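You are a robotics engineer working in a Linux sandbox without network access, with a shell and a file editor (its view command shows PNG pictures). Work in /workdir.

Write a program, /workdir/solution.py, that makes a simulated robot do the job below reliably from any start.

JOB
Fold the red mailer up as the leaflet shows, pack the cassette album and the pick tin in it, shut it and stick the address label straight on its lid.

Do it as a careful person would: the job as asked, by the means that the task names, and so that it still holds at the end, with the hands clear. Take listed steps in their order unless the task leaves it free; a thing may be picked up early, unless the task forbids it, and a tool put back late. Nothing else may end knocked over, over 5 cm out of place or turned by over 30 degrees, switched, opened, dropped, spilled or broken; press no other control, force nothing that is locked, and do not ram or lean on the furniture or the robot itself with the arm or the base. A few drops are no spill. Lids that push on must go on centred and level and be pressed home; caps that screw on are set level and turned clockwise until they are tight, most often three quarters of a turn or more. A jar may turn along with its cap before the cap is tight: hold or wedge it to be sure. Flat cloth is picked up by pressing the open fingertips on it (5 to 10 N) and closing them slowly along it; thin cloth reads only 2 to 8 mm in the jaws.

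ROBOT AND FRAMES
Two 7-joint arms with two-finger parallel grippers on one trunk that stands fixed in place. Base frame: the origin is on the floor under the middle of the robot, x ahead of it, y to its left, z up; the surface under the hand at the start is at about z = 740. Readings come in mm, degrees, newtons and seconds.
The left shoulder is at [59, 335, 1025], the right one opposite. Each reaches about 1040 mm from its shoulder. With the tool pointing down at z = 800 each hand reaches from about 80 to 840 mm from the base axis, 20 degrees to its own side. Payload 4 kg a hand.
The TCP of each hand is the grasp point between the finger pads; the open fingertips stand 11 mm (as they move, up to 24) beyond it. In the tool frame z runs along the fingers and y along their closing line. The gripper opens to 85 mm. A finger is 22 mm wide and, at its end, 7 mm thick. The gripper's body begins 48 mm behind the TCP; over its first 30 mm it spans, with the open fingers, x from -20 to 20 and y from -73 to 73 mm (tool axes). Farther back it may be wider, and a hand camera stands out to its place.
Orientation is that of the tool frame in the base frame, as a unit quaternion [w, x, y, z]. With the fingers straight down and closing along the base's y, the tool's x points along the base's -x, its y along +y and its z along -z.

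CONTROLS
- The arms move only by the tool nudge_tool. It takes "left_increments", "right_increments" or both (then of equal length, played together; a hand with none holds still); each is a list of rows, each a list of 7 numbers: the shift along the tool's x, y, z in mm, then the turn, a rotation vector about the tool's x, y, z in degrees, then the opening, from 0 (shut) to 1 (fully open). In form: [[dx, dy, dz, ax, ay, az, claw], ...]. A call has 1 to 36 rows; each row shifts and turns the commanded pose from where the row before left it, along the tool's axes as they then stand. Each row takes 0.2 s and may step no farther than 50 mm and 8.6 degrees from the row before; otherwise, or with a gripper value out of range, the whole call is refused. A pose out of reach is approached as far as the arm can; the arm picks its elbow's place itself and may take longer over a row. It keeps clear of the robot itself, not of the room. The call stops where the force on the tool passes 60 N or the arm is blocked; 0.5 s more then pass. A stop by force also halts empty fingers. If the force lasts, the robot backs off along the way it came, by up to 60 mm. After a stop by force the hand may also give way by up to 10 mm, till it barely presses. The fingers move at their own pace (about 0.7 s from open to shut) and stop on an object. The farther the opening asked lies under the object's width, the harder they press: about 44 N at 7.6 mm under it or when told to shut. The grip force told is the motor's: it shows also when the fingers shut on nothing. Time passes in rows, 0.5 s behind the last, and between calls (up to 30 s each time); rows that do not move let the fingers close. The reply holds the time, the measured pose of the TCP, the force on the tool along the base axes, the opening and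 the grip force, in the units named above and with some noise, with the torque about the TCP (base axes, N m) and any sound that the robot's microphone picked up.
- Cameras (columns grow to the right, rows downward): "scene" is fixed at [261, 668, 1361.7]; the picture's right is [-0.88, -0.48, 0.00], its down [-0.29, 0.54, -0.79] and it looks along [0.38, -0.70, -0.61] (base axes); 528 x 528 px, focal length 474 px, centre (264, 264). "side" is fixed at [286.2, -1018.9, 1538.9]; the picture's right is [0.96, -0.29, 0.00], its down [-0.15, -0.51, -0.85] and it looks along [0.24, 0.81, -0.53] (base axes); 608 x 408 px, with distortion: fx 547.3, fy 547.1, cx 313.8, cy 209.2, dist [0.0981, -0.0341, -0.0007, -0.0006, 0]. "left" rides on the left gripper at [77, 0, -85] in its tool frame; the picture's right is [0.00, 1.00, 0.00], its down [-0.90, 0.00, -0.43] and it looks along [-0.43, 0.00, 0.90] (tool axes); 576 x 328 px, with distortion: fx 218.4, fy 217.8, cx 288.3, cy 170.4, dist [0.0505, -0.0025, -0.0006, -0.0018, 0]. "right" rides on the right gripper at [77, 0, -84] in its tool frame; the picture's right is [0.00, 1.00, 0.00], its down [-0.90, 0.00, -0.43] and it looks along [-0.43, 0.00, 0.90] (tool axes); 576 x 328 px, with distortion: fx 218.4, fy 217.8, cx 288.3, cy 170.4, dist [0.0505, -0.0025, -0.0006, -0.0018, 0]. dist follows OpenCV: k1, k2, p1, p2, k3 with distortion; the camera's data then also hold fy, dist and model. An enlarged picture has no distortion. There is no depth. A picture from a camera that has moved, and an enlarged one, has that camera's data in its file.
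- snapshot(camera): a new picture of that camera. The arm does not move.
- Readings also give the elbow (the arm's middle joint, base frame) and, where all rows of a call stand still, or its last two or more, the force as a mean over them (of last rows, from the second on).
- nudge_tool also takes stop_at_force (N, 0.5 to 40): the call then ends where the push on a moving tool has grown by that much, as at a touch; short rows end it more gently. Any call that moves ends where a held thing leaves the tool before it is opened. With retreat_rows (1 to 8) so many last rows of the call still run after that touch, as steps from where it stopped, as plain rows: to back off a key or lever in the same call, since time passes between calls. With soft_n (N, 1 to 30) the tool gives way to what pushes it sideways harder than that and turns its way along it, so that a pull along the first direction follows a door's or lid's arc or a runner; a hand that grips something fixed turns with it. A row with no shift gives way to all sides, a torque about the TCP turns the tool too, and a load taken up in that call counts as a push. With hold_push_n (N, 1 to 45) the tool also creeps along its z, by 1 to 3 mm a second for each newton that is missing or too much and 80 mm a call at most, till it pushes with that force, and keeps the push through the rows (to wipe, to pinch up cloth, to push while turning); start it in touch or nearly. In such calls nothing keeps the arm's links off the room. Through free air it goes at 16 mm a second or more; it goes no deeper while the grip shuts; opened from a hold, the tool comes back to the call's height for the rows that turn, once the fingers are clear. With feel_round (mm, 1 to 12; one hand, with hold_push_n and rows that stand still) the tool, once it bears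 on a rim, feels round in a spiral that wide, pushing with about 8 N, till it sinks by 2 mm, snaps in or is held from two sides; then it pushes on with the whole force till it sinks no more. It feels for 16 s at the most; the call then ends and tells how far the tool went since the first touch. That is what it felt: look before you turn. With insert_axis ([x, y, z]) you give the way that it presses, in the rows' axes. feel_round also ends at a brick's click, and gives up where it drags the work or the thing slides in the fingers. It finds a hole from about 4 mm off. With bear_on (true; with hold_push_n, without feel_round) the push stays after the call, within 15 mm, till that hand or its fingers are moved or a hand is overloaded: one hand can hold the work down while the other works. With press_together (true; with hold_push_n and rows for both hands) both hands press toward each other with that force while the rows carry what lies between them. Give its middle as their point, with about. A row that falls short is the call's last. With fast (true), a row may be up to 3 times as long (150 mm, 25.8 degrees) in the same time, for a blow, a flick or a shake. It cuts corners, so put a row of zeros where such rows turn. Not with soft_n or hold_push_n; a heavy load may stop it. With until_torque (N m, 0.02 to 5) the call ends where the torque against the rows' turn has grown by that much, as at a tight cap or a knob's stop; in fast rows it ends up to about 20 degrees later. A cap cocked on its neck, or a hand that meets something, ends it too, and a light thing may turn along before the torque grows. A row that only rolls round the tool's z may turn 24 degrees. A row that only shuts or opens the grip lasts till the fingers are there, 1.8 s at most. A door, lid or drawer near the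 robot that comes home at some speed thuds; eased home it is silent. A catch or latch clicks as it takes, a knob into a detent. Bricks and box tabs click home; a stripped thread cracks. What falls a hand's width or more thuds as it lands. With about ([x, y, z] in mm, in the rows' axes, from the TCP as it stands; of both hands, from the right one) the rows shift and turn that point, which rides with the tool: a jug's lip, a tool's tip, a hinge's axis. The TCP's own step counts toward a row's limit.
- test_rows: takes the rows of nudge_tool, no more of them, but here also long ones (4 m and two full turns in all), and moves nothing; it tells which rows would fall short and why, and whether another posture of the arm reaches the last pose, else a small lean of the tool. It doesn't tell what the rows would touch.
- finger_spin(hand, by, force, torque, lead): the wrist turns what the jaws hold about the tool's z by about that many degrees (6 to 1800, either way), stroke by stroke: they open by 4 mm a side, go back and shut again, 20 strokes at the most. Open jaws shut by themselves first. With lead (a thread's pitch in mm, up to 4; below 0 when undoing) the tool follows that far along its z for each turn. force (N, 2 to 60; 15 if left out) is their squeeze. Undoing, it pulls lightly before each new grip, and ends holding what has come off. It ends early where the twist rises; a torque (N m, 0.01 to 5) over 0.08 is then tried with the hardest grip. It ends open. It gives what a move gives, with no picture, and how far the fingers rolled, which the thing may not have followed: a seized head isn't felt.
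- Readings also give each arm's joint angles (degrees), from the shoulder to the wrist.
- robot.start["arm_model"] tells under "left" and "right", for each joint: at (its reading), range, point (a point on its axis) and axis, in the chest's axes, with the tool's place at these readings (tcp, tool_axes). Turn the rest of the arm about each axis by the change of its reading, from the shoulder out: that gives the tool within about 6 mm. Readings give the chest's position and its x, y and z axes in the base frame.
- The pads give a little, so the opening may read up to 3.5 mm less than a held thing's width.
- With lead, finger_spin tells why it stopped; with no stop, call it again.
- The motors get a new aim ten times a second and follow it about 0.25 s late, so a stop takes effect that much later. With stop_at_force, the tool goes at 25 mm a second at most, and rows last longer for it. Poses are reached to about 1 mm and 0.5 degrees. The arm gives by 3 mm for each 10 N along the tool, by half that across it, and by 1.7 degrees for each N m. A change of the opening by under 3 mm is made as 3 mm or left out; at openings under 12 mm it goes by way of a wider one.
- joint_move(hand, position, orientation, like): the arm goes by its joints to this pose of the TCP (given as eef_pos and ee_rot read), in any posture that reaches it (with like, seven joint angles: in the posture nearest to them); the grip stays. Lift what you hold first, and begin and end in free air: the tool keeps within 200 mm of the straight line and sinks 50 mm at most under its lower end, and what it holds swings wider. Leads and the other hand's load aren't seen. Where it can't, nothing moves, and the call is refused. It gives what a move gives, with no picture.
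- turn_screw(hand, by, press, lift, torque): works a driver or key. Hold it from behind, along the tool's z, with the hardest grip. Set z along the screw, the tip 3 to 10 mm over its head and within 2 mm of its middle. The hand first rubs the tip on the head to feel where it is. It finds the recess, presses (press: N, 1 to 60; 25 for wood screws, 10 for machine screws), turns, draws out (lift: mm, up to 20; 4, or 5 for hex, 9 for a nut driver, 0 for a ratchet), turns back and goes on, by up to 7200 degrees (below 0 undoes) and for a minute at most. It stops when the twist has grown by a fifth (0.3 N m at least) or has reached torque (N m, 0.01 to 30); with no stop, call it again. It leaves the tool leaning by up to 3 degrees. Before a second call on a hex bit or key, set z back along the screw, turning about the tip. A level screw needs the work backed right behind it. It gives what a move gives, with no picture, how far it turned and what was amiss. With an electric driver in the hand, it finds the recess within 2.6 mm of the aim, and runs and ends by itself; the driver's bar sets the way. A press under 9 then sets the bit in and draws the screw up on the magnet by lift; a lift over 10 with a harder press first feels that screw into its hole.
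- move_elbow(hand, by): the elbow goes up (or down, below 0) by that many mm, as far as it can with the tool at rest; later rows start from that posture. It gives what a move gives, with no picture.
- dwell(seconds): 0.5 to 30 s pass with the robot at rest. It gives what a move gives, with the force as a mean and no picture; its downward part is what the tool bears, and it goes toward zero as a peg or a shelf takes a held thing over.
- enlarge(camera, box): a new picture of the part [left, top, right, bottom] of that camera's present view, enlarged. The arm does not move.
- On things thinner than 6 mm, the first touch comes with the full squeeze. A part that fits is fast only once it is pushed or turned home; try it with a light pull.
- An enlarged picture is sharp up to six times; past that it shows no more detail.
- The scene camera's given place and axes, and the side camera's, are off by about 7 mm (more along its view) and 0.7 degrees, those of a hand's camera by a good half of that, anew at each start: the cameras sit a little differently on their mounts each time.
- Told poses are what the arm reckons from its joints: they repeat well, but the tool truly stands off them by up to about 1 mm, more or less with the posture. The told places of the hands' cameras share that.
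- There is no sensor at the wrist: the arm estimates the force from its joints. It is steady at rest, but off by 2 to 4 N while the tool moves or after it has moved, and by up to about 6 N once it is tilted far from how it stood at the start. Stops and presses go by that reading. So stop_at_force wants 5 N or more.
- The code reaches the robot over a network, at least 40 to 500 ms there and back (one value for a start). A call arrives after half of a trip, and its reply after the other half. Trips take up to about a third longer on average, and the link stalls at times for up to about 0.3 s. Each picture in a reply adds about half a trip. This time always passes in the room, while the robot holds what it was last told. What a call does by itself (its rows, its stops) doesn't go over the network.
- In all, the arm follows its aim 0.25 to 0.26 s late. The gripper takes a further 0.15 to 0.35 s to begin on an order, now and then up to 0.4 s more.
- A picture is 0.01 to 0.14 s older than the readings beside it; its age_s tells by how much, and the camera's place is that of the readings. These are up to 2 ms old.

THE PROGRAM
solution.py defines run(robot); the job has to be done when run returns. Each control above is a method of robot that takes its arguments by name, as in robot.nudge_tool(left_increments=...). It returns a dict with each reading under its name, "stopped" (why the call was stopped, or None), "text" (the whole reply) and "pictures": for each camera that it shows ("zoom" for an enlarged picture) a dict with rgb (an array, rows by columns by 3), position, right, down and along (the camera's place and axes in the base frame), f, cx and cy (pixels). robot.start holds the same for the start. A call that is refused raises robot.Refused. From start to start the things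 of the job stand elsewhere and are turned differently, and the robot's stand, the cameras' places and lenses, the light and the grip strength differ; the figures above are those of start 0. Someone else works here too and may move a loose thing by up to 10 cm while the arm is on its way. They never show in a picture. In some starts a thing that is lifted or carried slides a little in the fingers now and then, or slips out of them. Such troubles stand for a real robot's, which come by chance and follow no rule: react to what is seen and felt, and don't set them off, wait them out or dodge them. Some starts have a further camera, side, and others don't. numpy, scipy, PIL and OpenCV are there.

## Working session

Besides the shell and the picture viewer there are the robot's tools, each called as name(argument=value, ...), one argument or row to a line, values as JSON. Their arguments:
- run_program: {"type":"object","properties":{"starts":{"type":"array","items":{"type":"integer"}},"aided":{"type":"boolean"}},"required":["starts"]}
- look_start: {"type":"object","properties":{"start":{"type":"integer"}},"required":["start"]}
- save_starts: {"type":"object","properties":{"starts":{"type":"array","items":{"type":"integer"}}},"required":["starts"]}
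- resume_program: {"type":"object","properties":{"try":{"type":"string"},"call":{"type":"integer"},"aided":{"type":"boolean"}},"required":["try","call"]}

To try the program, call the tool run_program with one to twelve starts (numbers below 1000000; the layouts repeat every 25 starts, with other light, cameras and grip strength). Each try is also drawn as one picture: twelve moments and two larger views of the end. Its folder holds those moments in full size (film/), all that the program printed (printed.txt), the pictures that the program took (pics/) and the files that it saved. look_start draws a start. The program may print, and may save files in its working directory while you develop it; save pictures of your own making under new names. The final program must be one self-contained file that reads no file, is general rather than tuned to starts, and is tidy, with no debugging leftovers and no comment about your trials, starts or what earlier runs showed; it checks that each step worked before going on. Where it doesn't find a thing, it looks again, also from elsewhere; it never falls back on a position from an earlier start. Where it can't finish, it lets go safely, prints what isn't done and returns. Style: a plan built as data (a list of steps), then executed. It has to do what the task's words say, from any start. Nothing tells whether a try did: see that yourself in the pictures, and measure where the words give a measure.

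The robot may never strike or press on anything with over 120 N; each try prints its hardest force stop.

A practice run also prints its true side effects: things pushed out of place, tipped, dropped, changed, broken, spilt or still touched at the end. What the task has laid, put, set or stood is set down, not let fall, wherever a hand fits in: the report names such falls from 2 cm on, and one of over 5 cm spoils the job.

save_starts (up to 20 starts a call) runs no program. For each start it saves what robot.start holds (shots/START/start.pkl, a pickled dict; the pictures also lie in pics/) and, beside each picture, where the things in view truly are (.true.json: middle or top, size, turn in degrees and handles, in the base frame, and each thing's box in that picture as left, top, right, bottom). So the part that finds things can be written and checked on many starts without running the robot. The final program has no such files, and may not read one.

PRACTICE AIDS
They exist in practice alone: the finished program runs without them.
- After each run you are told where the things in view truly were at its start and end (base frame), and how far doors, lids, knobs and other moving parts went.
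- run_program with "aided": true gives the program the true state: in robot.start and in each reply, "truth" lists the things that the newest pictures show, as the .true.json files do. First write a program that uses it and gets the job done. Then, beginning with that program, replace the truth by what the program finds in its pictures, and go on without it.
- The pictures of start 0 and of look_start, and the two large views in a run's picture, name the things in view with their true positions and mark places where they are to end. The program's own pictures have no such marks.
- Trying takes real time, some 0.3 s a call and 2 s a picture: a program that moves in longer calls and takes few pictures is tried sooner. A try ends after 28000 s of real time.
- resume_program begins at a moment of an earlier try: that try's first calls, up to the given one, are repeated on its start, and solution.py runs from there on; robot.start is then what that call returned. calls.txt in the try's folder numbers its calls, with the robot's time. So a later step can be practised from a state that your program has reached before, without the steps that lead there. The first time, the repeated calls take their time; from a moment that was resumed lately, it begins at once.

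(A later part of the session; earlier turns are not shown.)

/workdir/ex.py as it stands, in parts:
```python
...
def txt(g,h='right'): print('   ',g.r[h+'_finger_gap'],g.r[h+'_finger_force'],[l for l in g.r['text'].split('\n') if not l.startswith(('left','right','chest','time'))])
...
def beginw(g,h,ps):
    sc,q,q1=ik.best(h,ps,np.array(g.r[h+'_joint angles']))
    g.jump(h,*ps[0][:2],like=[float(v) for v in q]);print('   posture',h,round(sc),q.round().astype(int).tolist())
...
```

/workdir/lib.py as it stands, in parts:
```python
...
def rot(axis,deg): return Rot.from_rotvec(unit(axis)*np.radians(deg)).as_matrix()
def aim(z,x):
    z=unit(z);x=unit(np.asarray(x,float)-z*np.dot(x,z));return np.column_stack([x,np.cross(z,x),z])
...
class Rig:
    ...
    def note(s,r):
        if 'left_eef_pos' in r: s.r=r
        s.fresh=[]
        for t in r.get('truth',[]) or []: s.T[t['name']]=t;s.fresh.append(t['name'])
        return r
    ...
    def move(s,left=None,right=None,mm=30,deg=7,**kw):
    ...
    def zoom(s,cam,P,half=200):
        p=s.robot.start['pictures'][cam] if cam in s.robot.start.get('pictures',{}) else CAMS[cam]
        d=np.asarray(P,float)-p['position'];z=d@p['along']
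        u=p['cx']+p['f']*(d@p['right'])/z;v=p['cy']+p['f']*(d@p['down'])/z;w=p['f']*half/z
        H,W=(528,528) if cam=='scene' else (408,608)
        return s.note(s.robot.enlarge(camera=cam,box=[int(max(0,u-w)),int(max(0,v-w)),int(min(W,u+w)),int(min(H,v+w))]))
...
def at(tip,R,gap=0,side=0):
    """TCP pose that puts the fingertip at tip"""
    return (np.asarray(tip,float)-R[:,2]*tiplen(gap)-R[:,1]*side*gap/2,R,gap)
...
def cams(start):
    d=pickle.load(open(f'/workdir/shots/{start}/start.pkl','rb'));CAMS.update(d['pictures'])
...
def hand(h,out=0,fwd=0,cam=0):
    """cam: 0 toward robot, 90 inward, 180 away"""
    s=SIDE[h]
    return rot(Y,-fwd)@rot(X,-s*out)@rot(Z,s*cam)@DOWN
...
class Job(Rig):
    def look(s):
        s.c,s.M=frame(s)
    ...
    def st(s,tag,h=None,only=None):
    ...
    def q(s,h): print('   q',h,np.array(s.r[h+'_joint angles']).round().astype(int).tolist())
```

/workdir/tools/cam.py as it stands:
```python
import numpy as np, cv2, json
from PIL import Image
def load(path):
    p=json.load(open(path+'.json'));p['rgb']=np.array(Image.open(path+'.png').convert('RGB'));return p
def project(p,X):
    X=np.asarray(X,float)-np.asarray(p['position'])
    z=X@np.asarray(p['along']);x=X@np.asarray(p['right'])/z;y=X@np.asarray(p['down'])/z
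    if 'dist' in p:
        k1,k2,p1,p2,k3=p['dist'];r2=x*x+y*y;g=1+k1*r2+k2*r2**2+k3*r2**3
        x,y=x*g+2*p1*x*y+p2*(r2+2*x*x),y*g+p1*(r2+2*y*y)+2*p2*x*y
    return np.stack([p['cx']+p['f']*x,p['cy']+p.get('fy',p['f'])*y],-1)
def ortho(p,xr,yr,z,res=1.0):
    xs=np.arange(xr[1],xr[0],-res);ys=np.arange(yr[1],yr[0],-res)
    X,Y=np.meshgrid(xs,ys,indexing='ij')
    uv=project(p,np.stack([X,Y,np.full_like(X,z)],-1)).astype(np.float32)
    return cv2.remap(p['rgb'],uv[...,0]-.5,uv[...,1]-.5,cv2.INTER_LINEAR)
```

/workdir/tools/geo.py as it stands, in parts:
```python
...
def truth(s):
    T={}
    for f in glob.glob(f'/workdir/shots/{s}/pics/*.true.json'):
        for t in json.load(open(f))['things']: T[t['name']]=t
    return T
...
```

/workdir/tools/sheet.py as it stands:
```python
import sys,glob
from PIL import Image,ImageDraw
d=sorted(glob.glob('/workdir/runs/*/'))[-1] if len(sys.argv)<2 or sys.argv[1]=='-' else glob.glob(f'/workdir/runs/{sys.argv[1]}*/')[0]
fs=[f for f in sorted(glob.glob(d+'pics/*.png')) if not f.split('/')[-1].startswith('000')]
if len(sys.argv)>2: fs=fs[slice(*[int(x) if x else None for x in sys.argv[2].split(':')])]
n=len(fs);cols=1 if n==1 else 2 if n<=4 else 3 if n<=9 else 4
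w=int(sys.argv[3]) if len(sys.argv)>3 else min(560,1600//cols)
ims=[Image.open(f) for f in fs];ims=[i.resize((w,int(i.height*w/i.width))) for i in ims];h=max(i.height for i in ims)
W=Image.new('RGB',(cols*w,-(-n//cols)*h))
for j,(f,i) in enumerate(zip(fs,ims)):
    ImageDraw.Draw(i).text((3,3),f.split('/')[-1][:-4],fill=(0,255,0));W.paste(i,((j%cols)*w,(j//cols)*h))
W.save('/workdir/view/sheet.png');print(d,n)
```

resume_program(
  try="056_start22",
  call=210,
  aided=true,
)

```text
start 22: the program ran to its end; ended at 733 s after 19 calls; force stops 0; side effects: none; picture: runs/057_start22/film.png
truly, at the start (base frame, mm): red mailer middle [633.0, 1.0, 741.0], turned -85.0 degrees; cassette album middle [741.0, 218.0, 774.0], turned -69.0 degrees; red mailer inside top [637.0, 2.0, 743.0], turned -85.0 degrees; pick tin middle [746.0, 333.0, 750.0], turned -102.0 degrees; address label middle [728.0, -198.0, 816.0], turned -106.0 degrees; red mailer left inner wall middle [619.0, 172.0, 741.0], turned to 0.0 degrees (shut 90.0, open 0.0); red mailer left front ear middle [546.0, 103.0, 741.0], turned to -0.0 degrees (shut 90.0, open 0.0); red mailer left wall top middle [621.0, 144.0, 741.0], turned to 0.0 degrees (shut 90.0, open 0.0); red mailer left outer wall middle [624.0, 115.0, 741.0], turned to -0.0 degrees (shut 90.0, open 0.0); red mailer left back ear middle [702.0, 116.0, 741.0], turned to 0.0 degrees (shut 90.0, open 0.0); red mailer right front ear middle [565.0, -113.0, 741.0], turned to -0.0 degrees (shut 90.0, open 0.0); red mailer front wall middle [555.0, -5.0, 741.0], turned to 0.0 degrees (shut 90.0, open 0.0); red mailer right wall top middle [646.0, -141.0, 741.0], turned to 0.0 degrees (shut 90.0, open 0.0);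 red mailer right outer wall middle [643.0, -112.0, 741.0], turned to -0.0 degrees (shut 90.0, open 0.0); red mailer right inner wall middle [648.0, -169.0, 741.0], turned to 0.0 degrees (shut 90.0, open 0.0); red mailer left lid wing middle [783.0, 110.0, 741.0], turned to 0.0 degrees (shut 90.0, open 0.0)
truly, at the end (base frame, mm): red mailer middle [569.0, 2.0, 741.0], turned -86.0 degrees; address label middle [728.0, -198.0, 816.0], turned -106.0 degrees; red mailer right wall top middle [575.0, -83.0, 792.0], turned to 91.0 degrees (shut 90.0, open 0.0); red mailer left wall top middle [562.0, 87.0, 792.0], turned to 93.1 degrees (shut 90.0, open 0.0); red mailer right lid wing middle [579.0, -75.0, 775.0], turned to 89.2 degrees (shut 90.0, open 0.0); red mailer right outer wall middle [576.0, -87.0, 767.0], turned to 89.4 degrees (shut 90.0, open 0.0); red mailer right inner wall middle [575.0, -80.0, 767.0], turned to 88.2 degrees (shut 90.0, open 0.0); red mailer right front ear middle [543.0, -86.0, 768.0], turned to 89.4 degrees (shut 90.0, open 0.0); red mailer left outer wall middle [562.0, 90.0, 767.0], turned to 89.4 degrees (shut 90.0, open 0.0); red mailer left front ear middle [529.0, 84.0, 768.0], turned to 89.4 degrees (shut 90.0, open 0.0); red mailer right back ear middle [608.0, -81.0, 767.0], turned to 89.4 degrees (shut 90.0, open 0.0); red mailer left inner wall middle [562.0, 83.0, 767.0], turned to 86.1 degrees (shut 90.0, open 0.0); red mailer left lid wing middle [567.0, 74.0, 775.0], turned to 103.4 degrees (shut 90.0, open 0.0); red mailer lid middle [574.0, 2.0, 793.0], turned to 93.4 degrees (shut 90.0, open 0.0); red mailer tuck flap middle [520.0, -2.0, 772.0], turned to 84.6 degrees (shut 90.0, open 0.0); red mailer front wall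 middle [513.0, -3.0, 767.0], turned to 84.9 degrees (shut 90.0, open 0.0)
truly, parts that move: red mailer left inner wall turns from 90 (shut) to 0 (open) degrees: 0 at the start, 0 to 86.3 on the way, 86.1 at the end; red mailer left front ear turns from 90 (shut) to 0 (open) degrees: -0 at the start, -0 to 89.4 on the way, 89.4 at the end; red mailer left wall top turns from 90 (shut) to 0 (open) degrees: 0 at the start, 0 to 93.1 on the way, 93.1 at the end; red mailer left outer wall turns from 90 (shut) to 0 (open) degrees: -0 at the start, -0 to 89.4 on the way, 89.4 at the end; red mailer left back ear turns from 90 (shut) to 0 (open) degrees: 0 at the start, 0 to 89.4 on the way, 89.4 at the end; red mailer right front ear turns from 90 (shut) to 0 (open) degrees: -0 at the start, -0 to 89.4 on the way, 89.4 at the end; red mailer front wall turns from 90 (shut) to 0 (open) degrees: 0 at the start, 0 to 85 on the way, 84.9 at the end; red mailer right wall top turns from 90 (shut) to 0 (open) degrees: 0 at the start, 0 to 91 on the way, 91 at the end
650 start box[573, -13, 741] 3 0 | BW=86 FW=85 L=76 LBE=89 LFE=89 LIW=86 LLW=172 LOW=89 LWT=93 RFE=89 RLW=89 TF=91 | l[-4.  51.4 72.5] F[3.9 1.1 5.3] e0 r[-79.4 -31.  110.1] F[ 0.3 -1.1  0.8] e0  
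655 on box[573, -13, 741] 3 0 | FW=85 L=76 LBE=89 LFE=89 LIW=86 LLW=172 LOW=89 LWT=93 RFE=89 RLW=89 RWT=91 TF=91 | l[-4.1 51.4 72.3] F[3.  0.8 4.5] e0 r[-20.  -10.1  85.8] F[2.  0.4 4.6] e2  
657 loose box[573, -13, 741] 3 0 | FW=85 L=76 LBE=89 LFE=89 LIW=86 LLW=165 LOW=89 LWT=93 RFE=89 RLW=89 RWT=91 TF=91 | l[-4.  51.8 72.2] F[3.  1.6 6.5] e2 r[-20.3 -10.4  85.3] F[1.9 0.5 4.7] e1  
660 out box[569, 2, 741] 4 0 | FW=85 L=76 LBE=89 LFE=89 LIW=86 LLW=103 LOW=89 LWT=93 RFE=89 RLW=89 RWT=91 TF=91 | l[-17.5  99.4  73.3] F[3.  1.4 1. ] e1 r[-20.5 -10.4  85.3] F[0.9 0.6 3.8] e1  
664 home box[569, 2, 741] 4 0 | FW=85 L=93 LBE=89 LFE=89 LIW=86 LLW=103 LOW=89 LWT=93 RFE=89 RLW=89 RWT=91 TF=85 | l[-17.5  99.   73.1] F[3.  1.3 1. ] e1 r[-26.6 -10.4  55.8] F[ 0.5 -1.   2.8] e1  
666 away box[569, 2, 741] 4 0 | BW=86 FW=85 L=93 LLW=103 LWT=93 RBE=89 RFE=89 RIW=88 RLW=89 ROW=89 RWT=91 TF=85 | l[-33.5 199.9 103.3] F[1.5 2.1 0.8] e1 r[-26.6 -10.5  55.6] F[ 0.  -1.   2.2] e1  
695 80 box[569, 2, 741] 4 0 | BW=86 FW=85 L=93 LLW=103 LWT=93 RBE=89 RFE=89 RIW=88 RLW=89 ROW=89 RWT=91 TF=85 | l[-33.5 199.4 103.2] F[1.4 1.9 0.8] e1 r[-24.1 -10.9  73.5] F[ 0.   0.2 -1.5] e1  
701 off box[569, 2, 741] 4 0 | LBE=89 LFE=89 LIW=86 LLW=103 LOW=89 LWT=93 RBE=89 RFE=89 RIW=88 RLW=89 ROW=89 RWT=91 | l[-33.5 199.4 103.2] F[1.6 2.1 0.7] e1 r[   0.7 -100.6  150.8] F[ 0.9  1.4 -0.4] e1  
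732 end box[569, 2, 741] 4 0 | LBE=89 LFE=89 LIW=86 LLW=103 LOW=89 LWT=93 RBE=89 RFE=89 RIW=88 RLW=89 ROW=89 RWT=91 | l[-33.5 199.4 103.2] F[1.6 2.1 0.6] e1 r[   0.7 -100.5  150.6] F[ 0.8  1.3 -0.3] e1
```

```bash
cd /workdir; python - <<'EOF'
import sys;sys.path[:0]=['/workdir','/workdir/tools']
import geo,json,glob
for s in (0,22,5):
    T=geo.truth(s)
    for n in T:
        if 'label' in n: print(s,T[n])
print(json.dumps(json.load(open(glob.glob('shots/0/pics/*scene.true.json')[0])))[:600])
EOF
sed -n 208,230p runs/057_start22/calls.txt | tr '\n' ';'
cat > solution.py <<'EOF'
import sys;sys.path[:0]=['/workdir','/workdir/tools']
from ex import *
def run(robot):
    g=Job(robot);cams(22);g.note(robot.snapshot(camera='scene'));g.look()
    for n in g.T:
        if 'label' in n: print(g.T[n])
    c=np.array([728,-198,816.]);M=rot(Z,-16);h='right'
    g.g[h]=0
    g.move(left=[([400,330,950],hand('left',20),0)])
    for p,R in (([-75,0,70],hand(h,0,0,180)@np.eye(3)),([-110,0,-10],hand(h,0,70,180)),([-30,-110,-10],hand(h,75,0,90))):
        P=at(c+M@p,M@R,85)
        try:
            beginw(g,h,[P]);g.move(right=[P]*4);g.note(robot.snapshot(camera=h))
            g.note(robot.enlarge(camera=h,box=[188,80,388,230]))
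        except Exception as e: print(e)
    g.zoom('scene',c,80);g.zoom('side',c,80)
EOF
```

```text
0 {'name': 'address label', 'centre': [583.0, -301.0, 816.0], 'size': [90.0, 60.0, 0.0], 'yaw': -116.0, 'tilt': 0, 'foot_top_z': [815.0, 816.0], 'box': [-33, 175, -27, 205]}
0 {'name': 'label feeder', 'centre': [631.0, -324.0, 777.0], 'size': [120.0, 118.0, 75.0], 'yaw': -116.0, 'tilt': 0, 'foot_top_z': [740.0, 815.0], 'box': [-34, 155, 33, 240]}
22 {'name': 'address label', 'centre': [728.0, -198.0, 816.0], 'size': [90.0, 60.0, 0.0], 'yaw': -106.0, 'tilt': 0, 'foot_top_z': [815.0, 816.0], 'box': [-25, 259, 52, 298]}
5 {'name': 'address label', 'centre': [745.0, -376.0, 816.0], 'size': [90.0, 60.0, 0.0], 'yaw': -109.0, 'tilt': 0, 'foot_top_z': [815.0, 816.0], 'box': [8, 255, 68, 287]}
5 {'name': 'label feeder', 'centre': [795.0, -393.0, 777.0], 'size': [120.0, 118.0, 75.0], 'yaw': -109.0, 'tilt': 0, 'foot_top_z': [740.0, 815.0], 'box': [2, 238, 106, 306]}
{"time_s": 0.0, "things": [{"name": "red mailer", "centre": [629.0, 0.0, 741.0], "size": [176.0, 108.0, 3.0], "yaw": -79.0, "tilt": 0, "foot_top_z": [740.0, 743.0], "box": [220, 248, 296, 310]}, {"name": "cassette album", "centre": [771.0, 270.0, 774.0], "size": [109.0, 17.0, 69.0], "yaw": -113.0, "tilt": 0, "foot_top_z": [740.0, 809.0], "box": [80, 293, 149, 353]}, {"name": "red mailer inside", "top": [633.0, 0.0, 743.0], "size": [132.0, 81.0], "yaw": -79.0}, {"name": "pick tin", "centre": [542.0, 293.0, 750.0], "size": [83.0, 53.0, 20.0], "yaw": -105.0, "tilt": 0, "foot_top_z": [740.0, 760.0
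208 643.9 s enlarge;209 649.3 s nudge_tool;210 649.6 s snapshot;211 650.1 s snapshot;212 652.7 s nudge_tool;213 654.7 s nudge_tool;214 655.0 s snapshot;215 656.6 s nudge_tool;216 656.9 s snapshot;217 660.1 s nudge_tool;218 660.4 s snapshot;219 663.5 s nudge_tool;220 663.8 s snapshot;221 665.8 s nudge_tool;222 666.1 s snapshot;223 692.0 s dwell;224 694.6 s nudge_tool;225 695.0 s snapshot;226 700.9 s nudge_tool;227 701.2 s snapshot;228 732.1 s dwell;229 732.4 s snapshot;
```

resume_program(
  try="057_start22",
  call=227,
  aided=true,
)

```text
start 22: the program ran to its end; ended at 742 s after 16 calls; force stops 0; side effects: none; picture: runs/058_start22/film.png
truly, at the start (base frame, mm): red mailer middle [633.0, 1.0, 741.0], turned -85.0 degrees; cassette album middle [741.0, 218.0, 774.0], turned -69.0 degrees; red mailer inside top [637.0, 2.0, 743.0], turned -85.0 degrees; pick tin middle [746.0, 333.0, 750.0], turned -102.0 degrees; address label middle [728.0, -198.0, 816.0], turned -106.0 degrees; red mailer left inner wall middle [619.0, 172.0, 741.0], turned to 0.0 degrees (shut 90.0, open 0.0); red mailer left front ear middle [546.0, 103.0, 741.0], turned to -0.0 degrees (shut 90.0, open 0.0); red mailer left wall top middle [621.0, 144.0, 741.0], turned to 0.0 degrees (shut 90.0, open 0.0); red mailer left outer wall middle [624.0, 115.0, 741.0], turned to -0.0 degrees (shut 90.0, open 0.0); red mailer left back ear middle [702.0, 116.0, 741.0], turned to 0.0 degrees (shut 90.0, open 0.0); red mailer right front ear middle [565.0, -113.0, 741.0], turned to -0.0 degrees (shut 90.0, open 0.0); red mailer front wall middle [555.0, -5.0, 741.0], turned to 0.0 degrees (shut 90.0, open 0.0); red mailer right wall top middle [646.0,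 -141.0, 741.0], turned to 0.0 degrees (shut 90.0, open 0.0); red mailer right outer wall middle [643.0, -112.0, 741.0], turned to -0.0 degrees (shut 90.0, open 0.0); red mailer right inner wall middle [648.0, -169.0, 741.0], turned to 0.0 degrees (shut 90.0, open 0.0); red mailer left lid wing middle [783.0, 110.0, 741.0], turned to 0.0 degrees (shut 90.0, open 0.0)
truly, at the end (base frame, mm): red mailer middle [518.0, -98.0, 741.0], turned -94.0 degrees; cassette album middle [509.0, -97.0, 751.0], turned -96.0 degrees; red mailer inside top [522.0, -98.0, 743.0], turned -94.0 degrees; pick tin middle [510.0, -98.0, 770.0], turned -95.0 degrees; address label middle [728.0, -198.0, 816.0], turned -106.0 degrees; label feeder middle [779.0, -213.0, 777.0], turned -106.0 degrees; red mailer right wall top middle [513.0, -183.0, 792.0], turned to 90.9 degrees (shut 90.0, open 0.0); red mailer right outer wall middle [512.0, -186.0, 767.0], turned to 89.4 degrees (shut 90.0, open 0.0); red mailer right lid wing middle [516.0, -175.0, 772.0], turned to 89.2 degrees (shut 90.0, open 0.0); red mailer right inner wall middle [513.0, -179.0, 767.0], turned to 88.3 degrees (shut 90.0, open 0.0); red mailer back wall middle [573.0, -102.0, 767.0], turned to 88.3 degrees (shut 90.0, open 0.0); red mailer right front ear middle [480.0, -181.0, 768.0], turned to 89.4 degrees (shut 90.0, open 0.0); red mailer lid middle [521.0, -98.0, 790.0], turned to 94.2 degrees (shut 90.0, open 0.0); red mailer tuck flap middle [468.0, -95.0, 766.0], turned to 84.7 degrees (shut 90.0, open 0.0); red mailer front wall middle [462.0, -94.0, 767.0], turned to 84.9 degrees (shut 90.0, open 0.0); red mailer left lid wing middle [526.0, -26.0, 772.0], turned to 103.3 degrees (shut 90.0, open 0.0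)
truly, parts that move: red mailer left inner wall turns from 90 (shut) to 0 (open) degrees: 0 at the start, 0 to 86.3 on the way, 86.2 at the end; red mailer left front ear turns from 90 (shut) to 0 (open) degrees: -0 at the start, -0 to 89.4 on the way, 89.4 at the end; red mailer left wall top turns from 90 (shut) to 0 (open) degrees: 0 at the start, 0 to 93.1 on the way, 93 at the end; red mailer left outer wall turns from 90 (shut) to 0 (open) degrees: -0 at the start, -0 to 89.4 on the way, 89.4 at the end; red mailer left back ear turns from 90 (shut) to 0 (open) degrees: 0 at the start, 0 to 0 on the way, 0 at the end; red mailer right front ear turns from 90 (shut) to 0 (open) degrees: -0 at the start, -0 to 89.4 on the way, 89.4 at the end; red mailer front wall turns from 90 (shut) to 0 (open) degrees: 0 at the start, 0 to 85 on the way, 84.9 at the end; red mailer right wall top turns from 90 (shut) to 0 (open) degrees: 0 at the start, 0 to 91 on the way, 90.9 at the end
{'name': 'address label', 'centre': [728.0, -198.0, 816.0], 'size': [90.0, 60.0, 0.0], 'yaw': -106.0, 'tilt': 0, 'foot_top_z': [815.0, 816.0]}
   posture right 27 [35, 55, 50, 60, -39, 80, -8]
   posture right 22 [25, 65, -23, 119, -54, -88, 12]
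   posture right 26 [-28, 74, -2, 71, 109, -83, -35]
```

```bash
cd /workdir; python tools/sheet.py - 1:9 500
```

```text
/workdir/runs/058_start22/ 8
```

View /workdir/view/sheet.png

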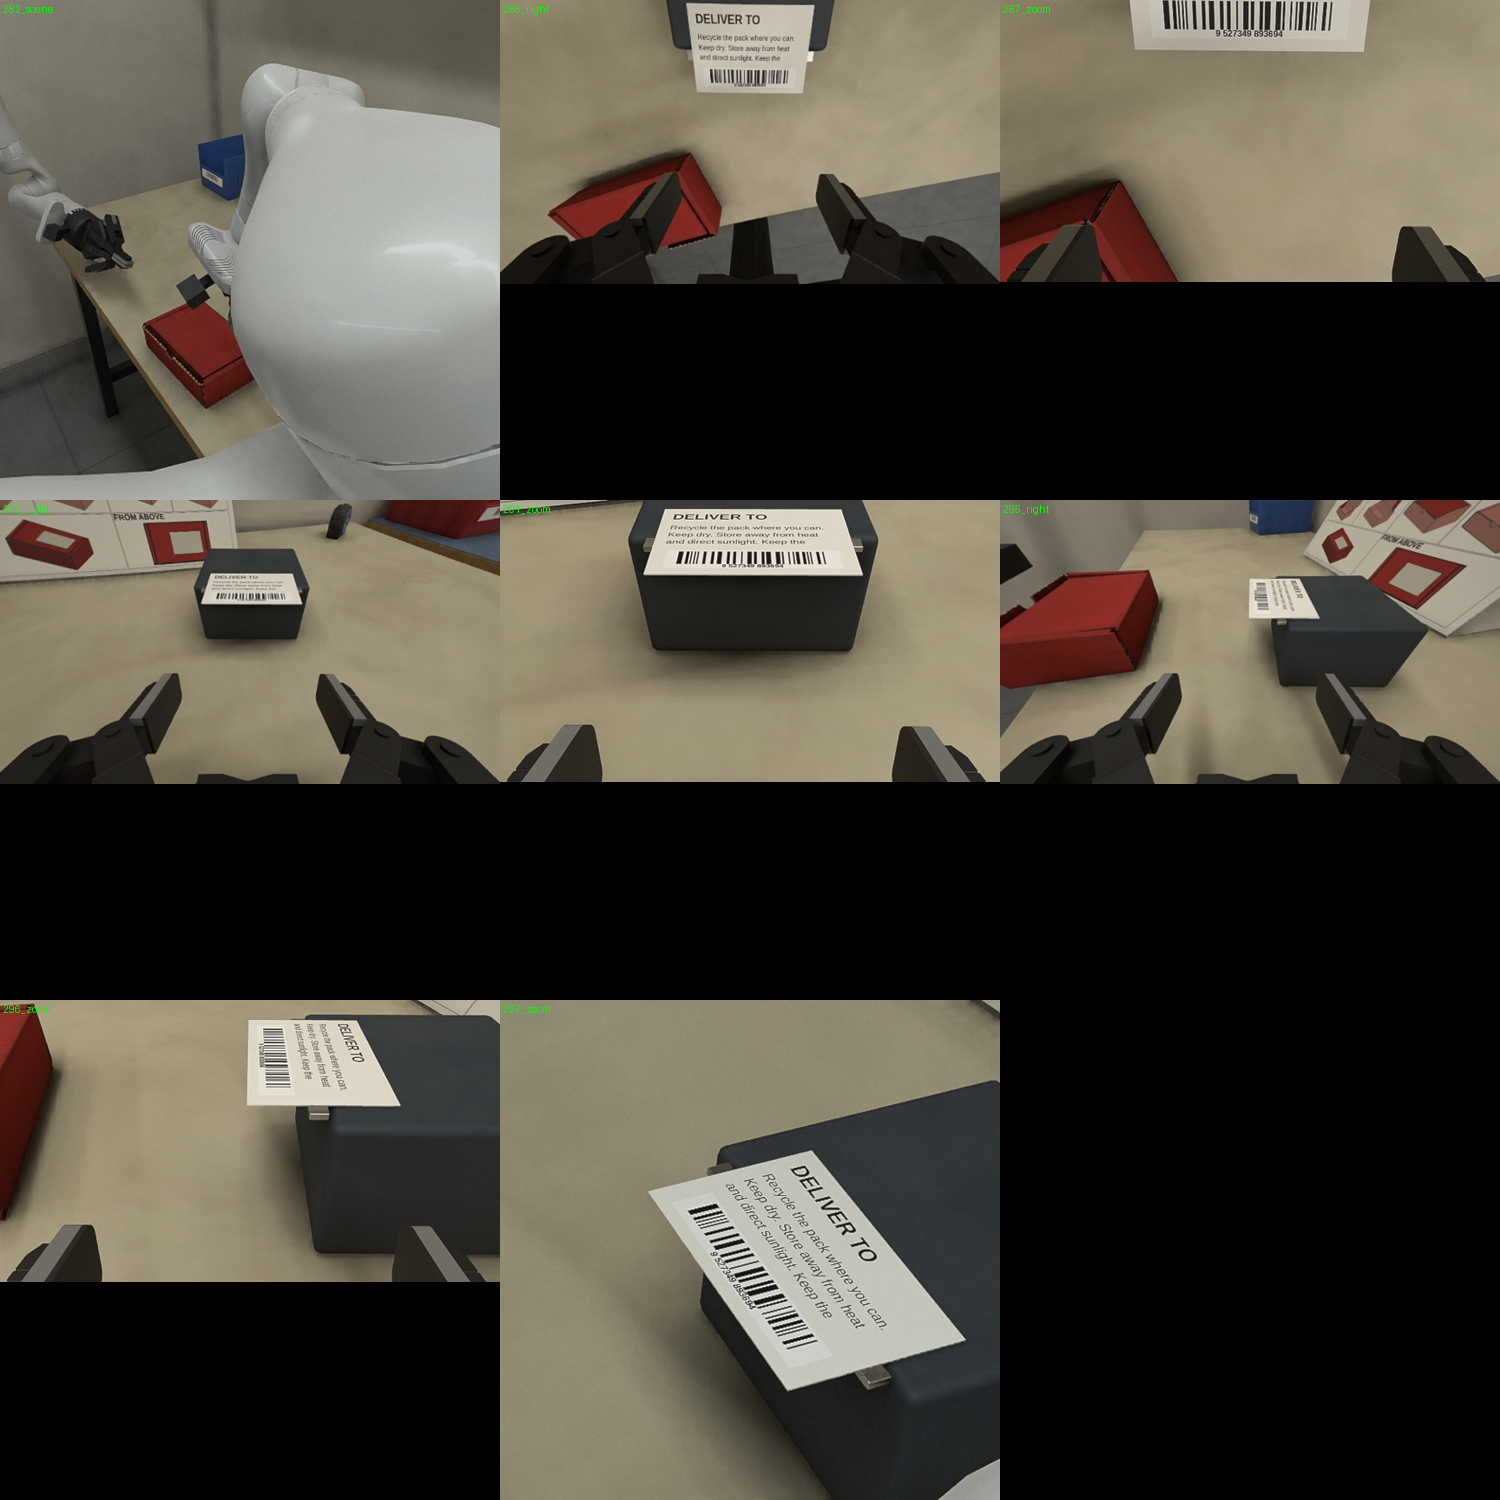

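```bash
cd /workdir; ls runs/058_start22/film; tail -17 runs/058_start22/calls.txt | tr '\n' ';'; python - <<'EOF'
import sys;sys.path[:0]=['/workdir','/workdir/tools']
import cam,numpy as np
from PIL import Image
ims=[]
for n in('286_right','290_right','295_right'):
    p=cam.load('runs/058_start22/pics/'+n);print(np.round(p['position']))
    ims.append(cam.ortho(p,(420,820),(-300,150),794,1.0))
Image.fromarray(np.hstack(ims)).save('view/o.png')
EOF
```

```text
00_649s.png
01_649s.png
02_692s.png
03_692s.png
04_692s.png
05_702s.png
06_702s.png
07_740s.png
08_740s.png
09_740s.png
10_742s.png
11_742s.png
227 701.2 s snapshot;228 701.6 s snapshot;229 704.8 s nudge_tool;230 713.2 s joint_move;231 715.8 s nudge_tool;232 716.1 s snapshot;233 716.6 s enlarge;234 726.3 s joint_move;235 727.9 s nudge_tool;236 728.2 s snapshot;237 728.6 s enlarge;238 738.1 s joint_move;239 739.7 s nudge_tool;240 740.0 s snapshot;241 740.5 s enlarge;242 740.9 s enlarge;243 741.4 s enlarge;[ 730. -199.  982.]
[ 561. -150.  915.]
[ 649. -366.  905.]
```

View /workdir/view/o.png

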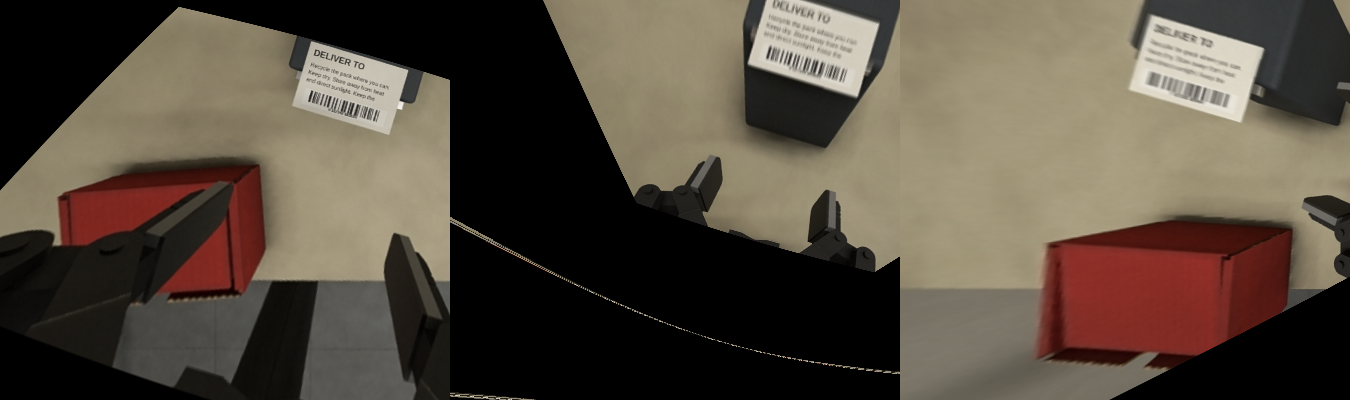

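View /workdir/runs/058_start22/film.png

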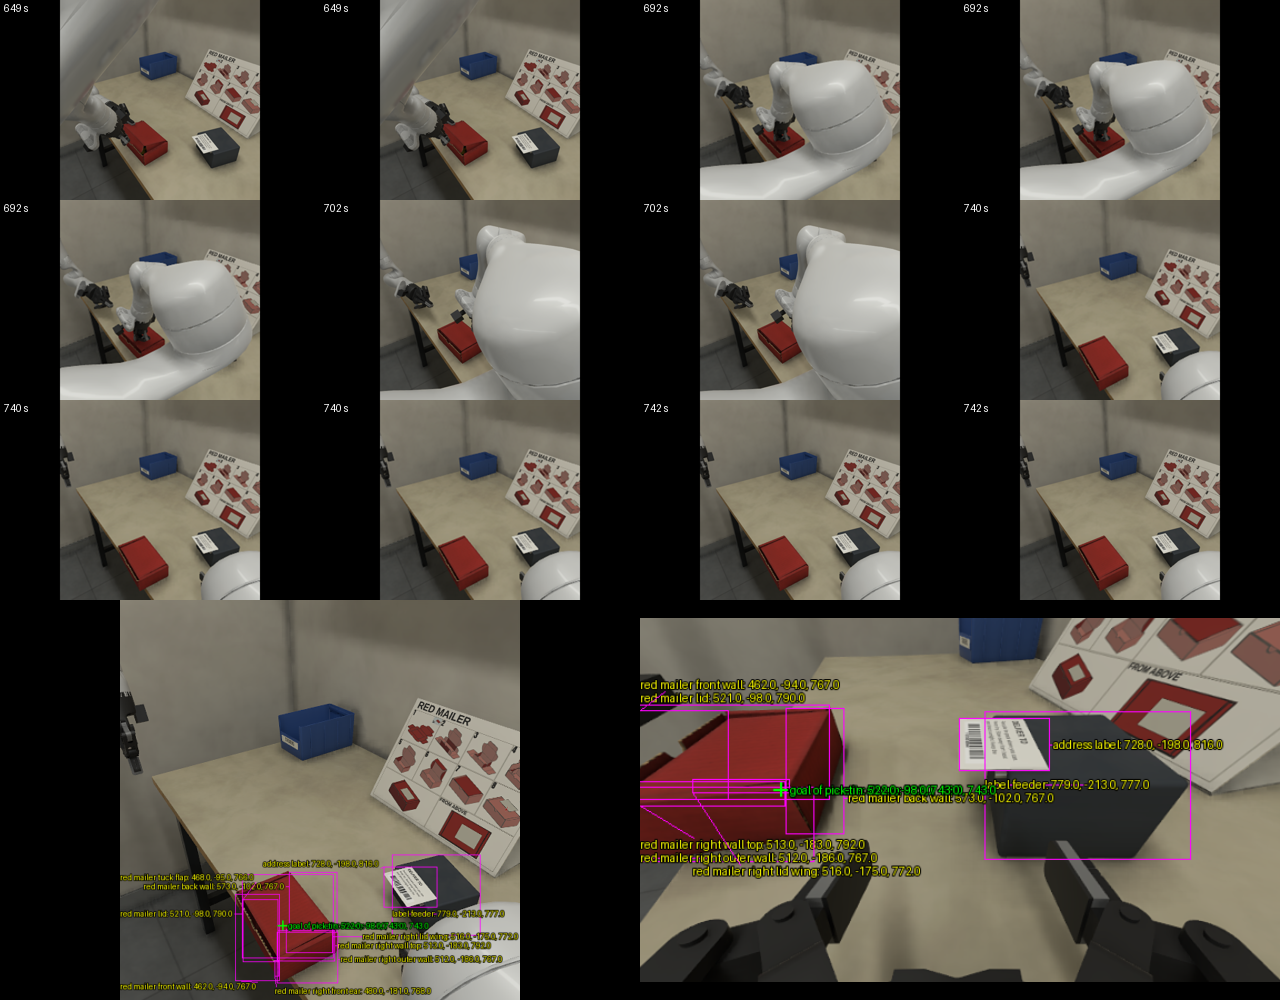

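```bash
cd /workdir; cat >> ex.py <<'EOF'
def lab(g):
    t=g.T['address label'];print('    label',{k:v for k,v in t.items() if k not in('name','box')},'gap',g.r['right_finger_gap'])
def flat(az,tilt):
    """pointing toward az, tilt below level, jaws closing up/down, camera to the right"""
    R=aim(X,-Y);return rot(Z,az)@rot(Y,tilt)@R
EOF
cat > solution.py <<'EOF'
import sys;sys.path[:0]=['/workdir','/workdir/tools']
from ex import *
def run(robot):
    g=Job(robot);cams(22);g.note(robot.snapshot(camera='scene'));g.look()
    c=np.array([728,-198,815.5]);az=-16;M=rot(Z,az);h='right'
    g.g[h]=0
    g.move(left=[([450,250,950],hand('left',20),0)])
    P=lambda p,gap,t=12:at(c+M@p,flat(az,t),gap)
    put=at([555,0,815],flat(4,25),0)
    path=[P([-70,0,140],30),P([-70,0,8],30),P([-16,0,-2],30),put]
    beginw(g,h,path)
    g.move(right=path[:1]*3+path[1:2],mm=20);g.move(right=path[2:3],mm=8)
    g.move(right=[P([-16,0,-2],a) for a in(20,12,6,0,0,0)]);g.st('grip',h);txt(g,h);g.zoom('scene',c,70);lab(g)
    for p in ([-18,0,5],[-22,0,15],[-30,0,30],[-40,0,50]):
        g.move(right=[P(p,0)],mm=3);g.st('up',h);g.zoom('scene',c,70);lab(g)
    g.note(robot.snapshot(camera=h));g.q(h)
EOF
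```

```text
(no output)
```

resume_program(
  try="057_start22",
  call=227,
  aided=true,
)

```text
start 22: the program ran to its end; ended at 735 s after 16 calls; force stops 0; side effects: order label is still touched; picture: runs/059_start22/film.png
truly, at the start (base frame, mm): red mailer middle [633.0, 1.0, 741.0], turned -85.0 degrees; cassette album middle [741.0, 218.0, 774.0], turned -69.0 degrees; red mailer inside top [637.0, 2.0, 743.0], turned -85.0 degrees; pick tin middle [746.0, 333.0, 750.0], turned -102.0 degrees; address label middle [728.0, -198.0, 816.0], turned -106.0 degrees; red mailer left inner wall middle [619.0, 172.0, 741.0], turned to 0.0 degrees (shut 90.0, open 0.0); red mailer left front ear middle [546.0, 103.0, 741.0], turned to -0.0 degrees (shut 90.0, open 0.0); red mailer left wall top middle [621.0, 144.0, 741.0], turned to 0.0 degrees (shut 90.0, open 0.0); red mailer left outer wall middle [624.0, 115.0, 741.0], turned to -0.0 degrees (shut 90.0, open 0.0); red mailer left back ear middle [702.0, 116.0, 741.0], turned to 0.0 degrees (shut 90.0, open 0.0); red mailer right front ear middle [565.0, -113.0, 741.0], turned to -0.0 degrees (shut 90.0, open 0.0); red mailer front wall middle [555.0, -5.0, 741.0], turned to 0.0 degrees (shut 90.0, open 0.0); red mailer right wall top middle [646.0, -141.0, 741.0], turned to 0.0 degrees (shut 90.0, open 0.0); red mailer right outer wall middle [643.0, -112.0, 741.0], turned to -0.0 degrees (shut 90.0, open 0.0); red mailer right inner wall middle [648.0, -169.0, 741.0], turned to 0.0 degrees (shut 90.0, open 0.0); red mailer left lid wing middle [783.0, 110.0, 741.0], turned to 0.0 degrees (shut 90.0, open 0.0)
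truly, at the end (base frame, mm): address label middle [705.0, -193.0, 849.0], turned -106.0 degrees; label feeder middle [740.0, -204.0, 796.0], turned -106.0 degrees; red mailer right wall top middle [575.0, -83.0, 792.0], turned to 91.0 degrees (shut 90.0, open 0.0); red mailer right outer wall middle [576.0, -87.0, 767.0], turned to 89.4 degrees (shut 90.0, open 0.0); red mailer right inner wall middle [575.0, -80.0, 767.0], turned to 88.2 degrees (shut 90.0, open 0.0); red mailer right front ear middle [543.0, -86.0, 768.0], turned to 89.4 degrees (shut 90.0, open 0.0); red mailer back wall middle [624.0, 6.0, 767.0], turned to 85.9 degrees (shut 90.0, open 0.0); red mailer lid middle [574.0, 2.0, 793.0], turned to 93.4 degrees (shut 90.0, open 0.0); red mailer tuck flap middle [520.0, -2.0, 772.0], turned to 84.6 degrees (shut 90.0, open 0.0); red mailer left wall top middle [562.0, 87.0, 792.0], turned to 93.1 degrees (shut 90.0, open 0.0); red mailer front wall middle [513.0, -3.0, 767.0], turned to 84.9 degrees (shut 90.0, open 0.0); red mailer left front ear middle [529.0, 84.0, 768.0], turned to 89.4 degrees (shut 90.0, open 0.0); red mailer left outer wall middle [562.0, 90.0, 767.0], turned to 89.4 degrees (shut 90.0, open 0.0); red mailer left inner wall middle [562.0, 83.0, 767.0], turned to 86.1 degrees (shut 90.0, open 0.0); red mailer left lid wing middle [567.0, 74.0, 775.0], turned to 103.4 degrees (shut 90.0, open 0.0); leaflet middle [1059.0, -33.0, 873.0], turned -92.0 degrees
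truly, parts that move: red mailer left inner wall turns from 90 (shut) to 0 (open) degrees: 0 at the start, 0 to 86.1 on the way, 86.1 at the end; red mailer left front ear turns from 90 (shut) to 0 (open) degrees: -0 at the start, -0 to 89.4 on the way, 89.4 at the end; red mailer left wall top turns from 90 (shut) to 0 (open) degrees: 0 at the start, 0 to 93.1 on the way, 93.1 at the end; red mailer left outer wall turns from 90 (shut) to 0 (open) degrees: -0 at the start, -0 to 89.4 on the way, 89.4 at the end; red mailer left back ear turns from 90 (shut) to 0 (open) degrees: 0 at the start, 0 to 0 on the way, 0 at the end; red mailer right front ear turns from 90 (shut) to 0 (open) degrees: -0 at the start, -0 to 89.4 on the way, 89.4 at the end; red mailer front wall turns from 90 (shut) to 0 (open) degrees: 0 at the start, 0 to 84.9 on the way, 84.9 at the end; red mailer right wall top turns from 90 (shut) to 0 (open) degrees: 0 at the start, 0 to 91 on the way, 91 at the end
   posture right 19 [29, 45, -14, 120, -58, -78, -71]
725 grip box[569, 2, 741] 4 0 | BW=86 FW=85 L=93 LFE=89 LIW=86 LOW=89 LWT=93 RFE=89 RIW=88 RLW=89 ROW=89 RWT=91 TF=85 | r[ 130.3 -205.3   76.7] F[-3.8 -4.9  4. ] e3  
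    0.4 18.3 []
    label {'centre': [728.0, -198.0, 817.0], 'size': [90.0, 60.0, 0.0], 'yaw': -106.0, 'tilt': 0, 'foot_top_z': [815.0, 820.0]} gap 0.4
726 up box[569, 2, 741] 4 0 | BW=86 FW=85 L=93 LFE=89 LIW=86 LOW=89 LWT=93 RFE=89 RIW=88 RLW=89 ROW=89 RWT=91 TF=85 | r[ 130.2 -205.3   77.2] F[ 5.6 -4.6 -6.5] e4  
    label {'centre': [728.0, -198.0, 818.0], 'size': [90.0, 60.0, 0.0], 'yaw': -106.0, 'tilt': 0, 'foot_top_z': [815.0, 820.0]} gap 0.4
728 up box[569, 2, 741] 4 0 | BW=86 FW=85 L=93 LFE=89 LIW=86 LOW=89 LWT=93 RFE=89 RIW=88 RLW=89 ROW=89 RWT=91 TF=85 | r[ 123.5 -204.4   80.9] F[  3.   -5.5 -12.9] e9  
    label {'centre': [721.0, -198.0, 821.0], 'size': [90.0, 60.0, 0.0], 'yaw': -106.0, 'tilt': 2, 'foot_top_z': [818.0, 825.0]} gap 0.8
731 up box[569, 2, 741] 4 0 | BW=86 FW=85 L=93 LFE=89 LIW=86 LOW=89 LWT=93 RFE=89 RIW=88 RLW=89 ROW=89 RWT=91 TF=85 | r[ 116.7 -202.5   96.1] F[  1.9  -5.9 -13. ] e9  
    label {'centre': [714.0, -196.0, 834.0], 'size': [90.0, 60.0, 0.0], 'yaw': -106.0, 'tilt': 9, 'foot_top_z': [828.0, 840.0]} gap 0.8
734 up box[569, 2, 741] 4 0 | BW=86 FW=85 L=93 LFE=89 LIW=86 LOW=89 LWT=93 RFE=89 RIW=88 RLW=89 ROW=89 RWT=91 TF=85 | r[ 107.3 -198.6  115. ] F[  2.2  -5.2 -14.9] e10  
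    label {'centre': [705.0, -193.0, 849.0], 'size': [90.0, 60.0, 0.0], 'yaw': -106.0, 'tilt': 20, 'foot_top_z': [839.0, 860.0]} gap 0.8
   q right [28, 59, -10, 115, -52, -79, -79]
```

```bash
cd /workdir; python tools/sheet.py - 1:7 450; tail -14 runs/059_start22/calls.txt | tr '\n' ';'
```

```text
/workdir/runs/059_start22/ 6
230 716.2 s joint_move;231 719.5 s nudge_tool;232 721.7 s nudge_tool;233 724.6 s nudge_tool;234 724.9 s enlarge;235 726.4 s nudge_tool;236 726.7 s enlarge;237 728.5 s nudge_tool;238 728.8 s enlarge;239 731.0 s nudge_tool;240 731.3 s enlarge;241 733.9 s nudge_tool;242 734.2 s enlarge;243 734.7 s snapshot;
```

View /workdir/view/sheet.png

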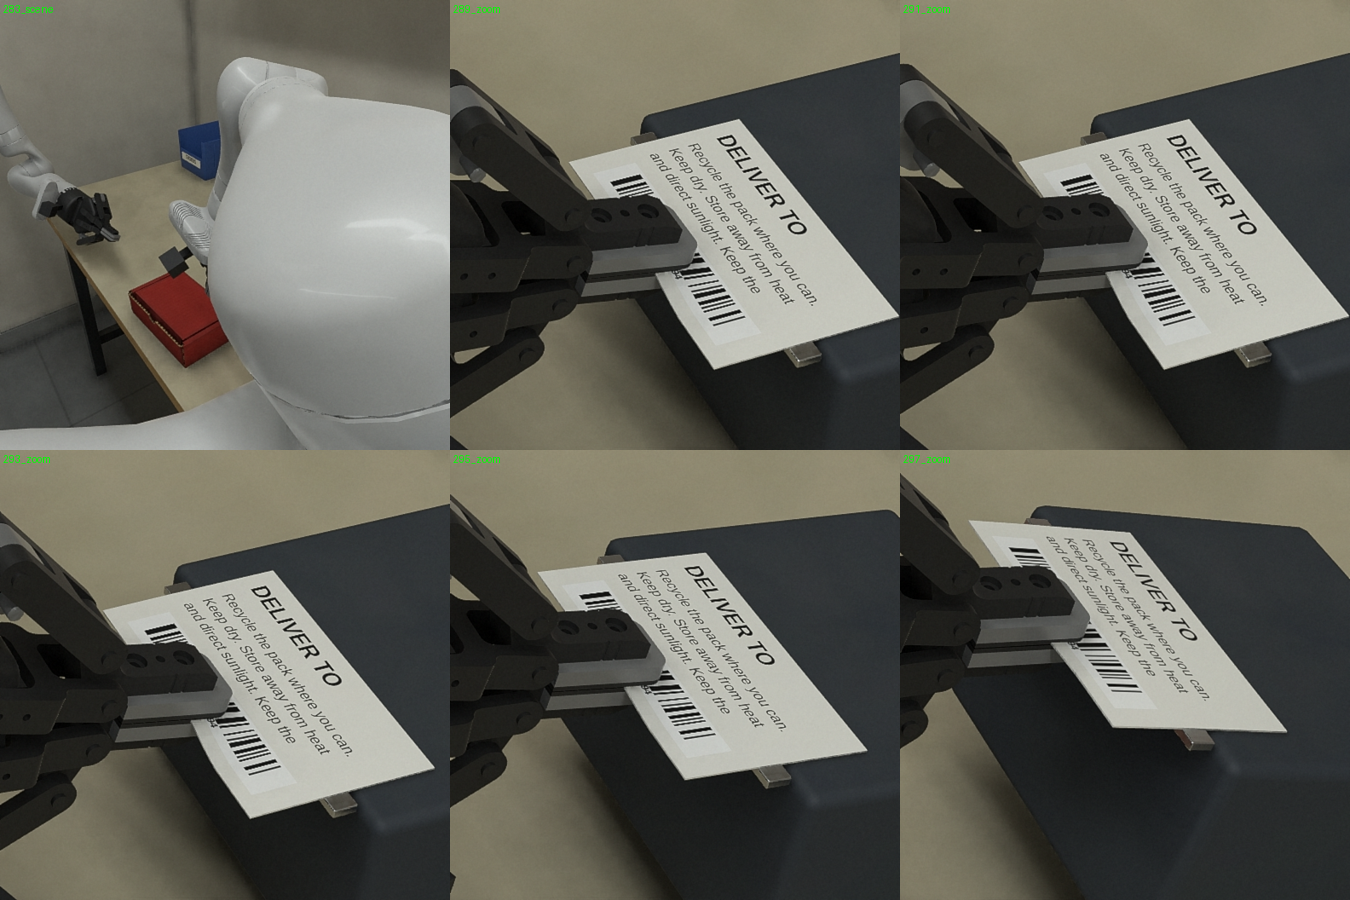

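```bash
cd /workdir; cat >> ex.py <<'EOF'
def lab(g,tag=''):
    t=g.T['address label'];f=g.T.get('label feeder',{});print(tag,'label',t['centre'],t['yaw'],t['tilt'],t['foot_top_z'],'feeder',f.get('centre'),'gap',g.r['right_finger_gap'],'F',g.r['right_ft_force'],'T',g.r['right_wrist_torque'],g.r['stopped'])
EOF
cat > solution.py <<'EOF'
import sys;sys.path[:0]=['/workdir','/workdir/tools']
from ex import *
def run(robot):
    g=Job(robot);cams(22);g.note(robot.snapshot(camera='scene'));g.look()
    c=np.array([728,-198,815.5]);az=-16;M=rot(Z,az);h='right'
    g.g[h]=0
    P=lambda p,gap,t=12:at(c+M@p,flat(az,t),gap)
    lab(g)
    for d in (2,4,7,10,14,20,30,45):
        g.move(right=[P([-16-d,0,0],0)],mm=3);g.zoom('scene',c,90);lab(g,d);txt(g)
EOF
```

```text
(no output)
```

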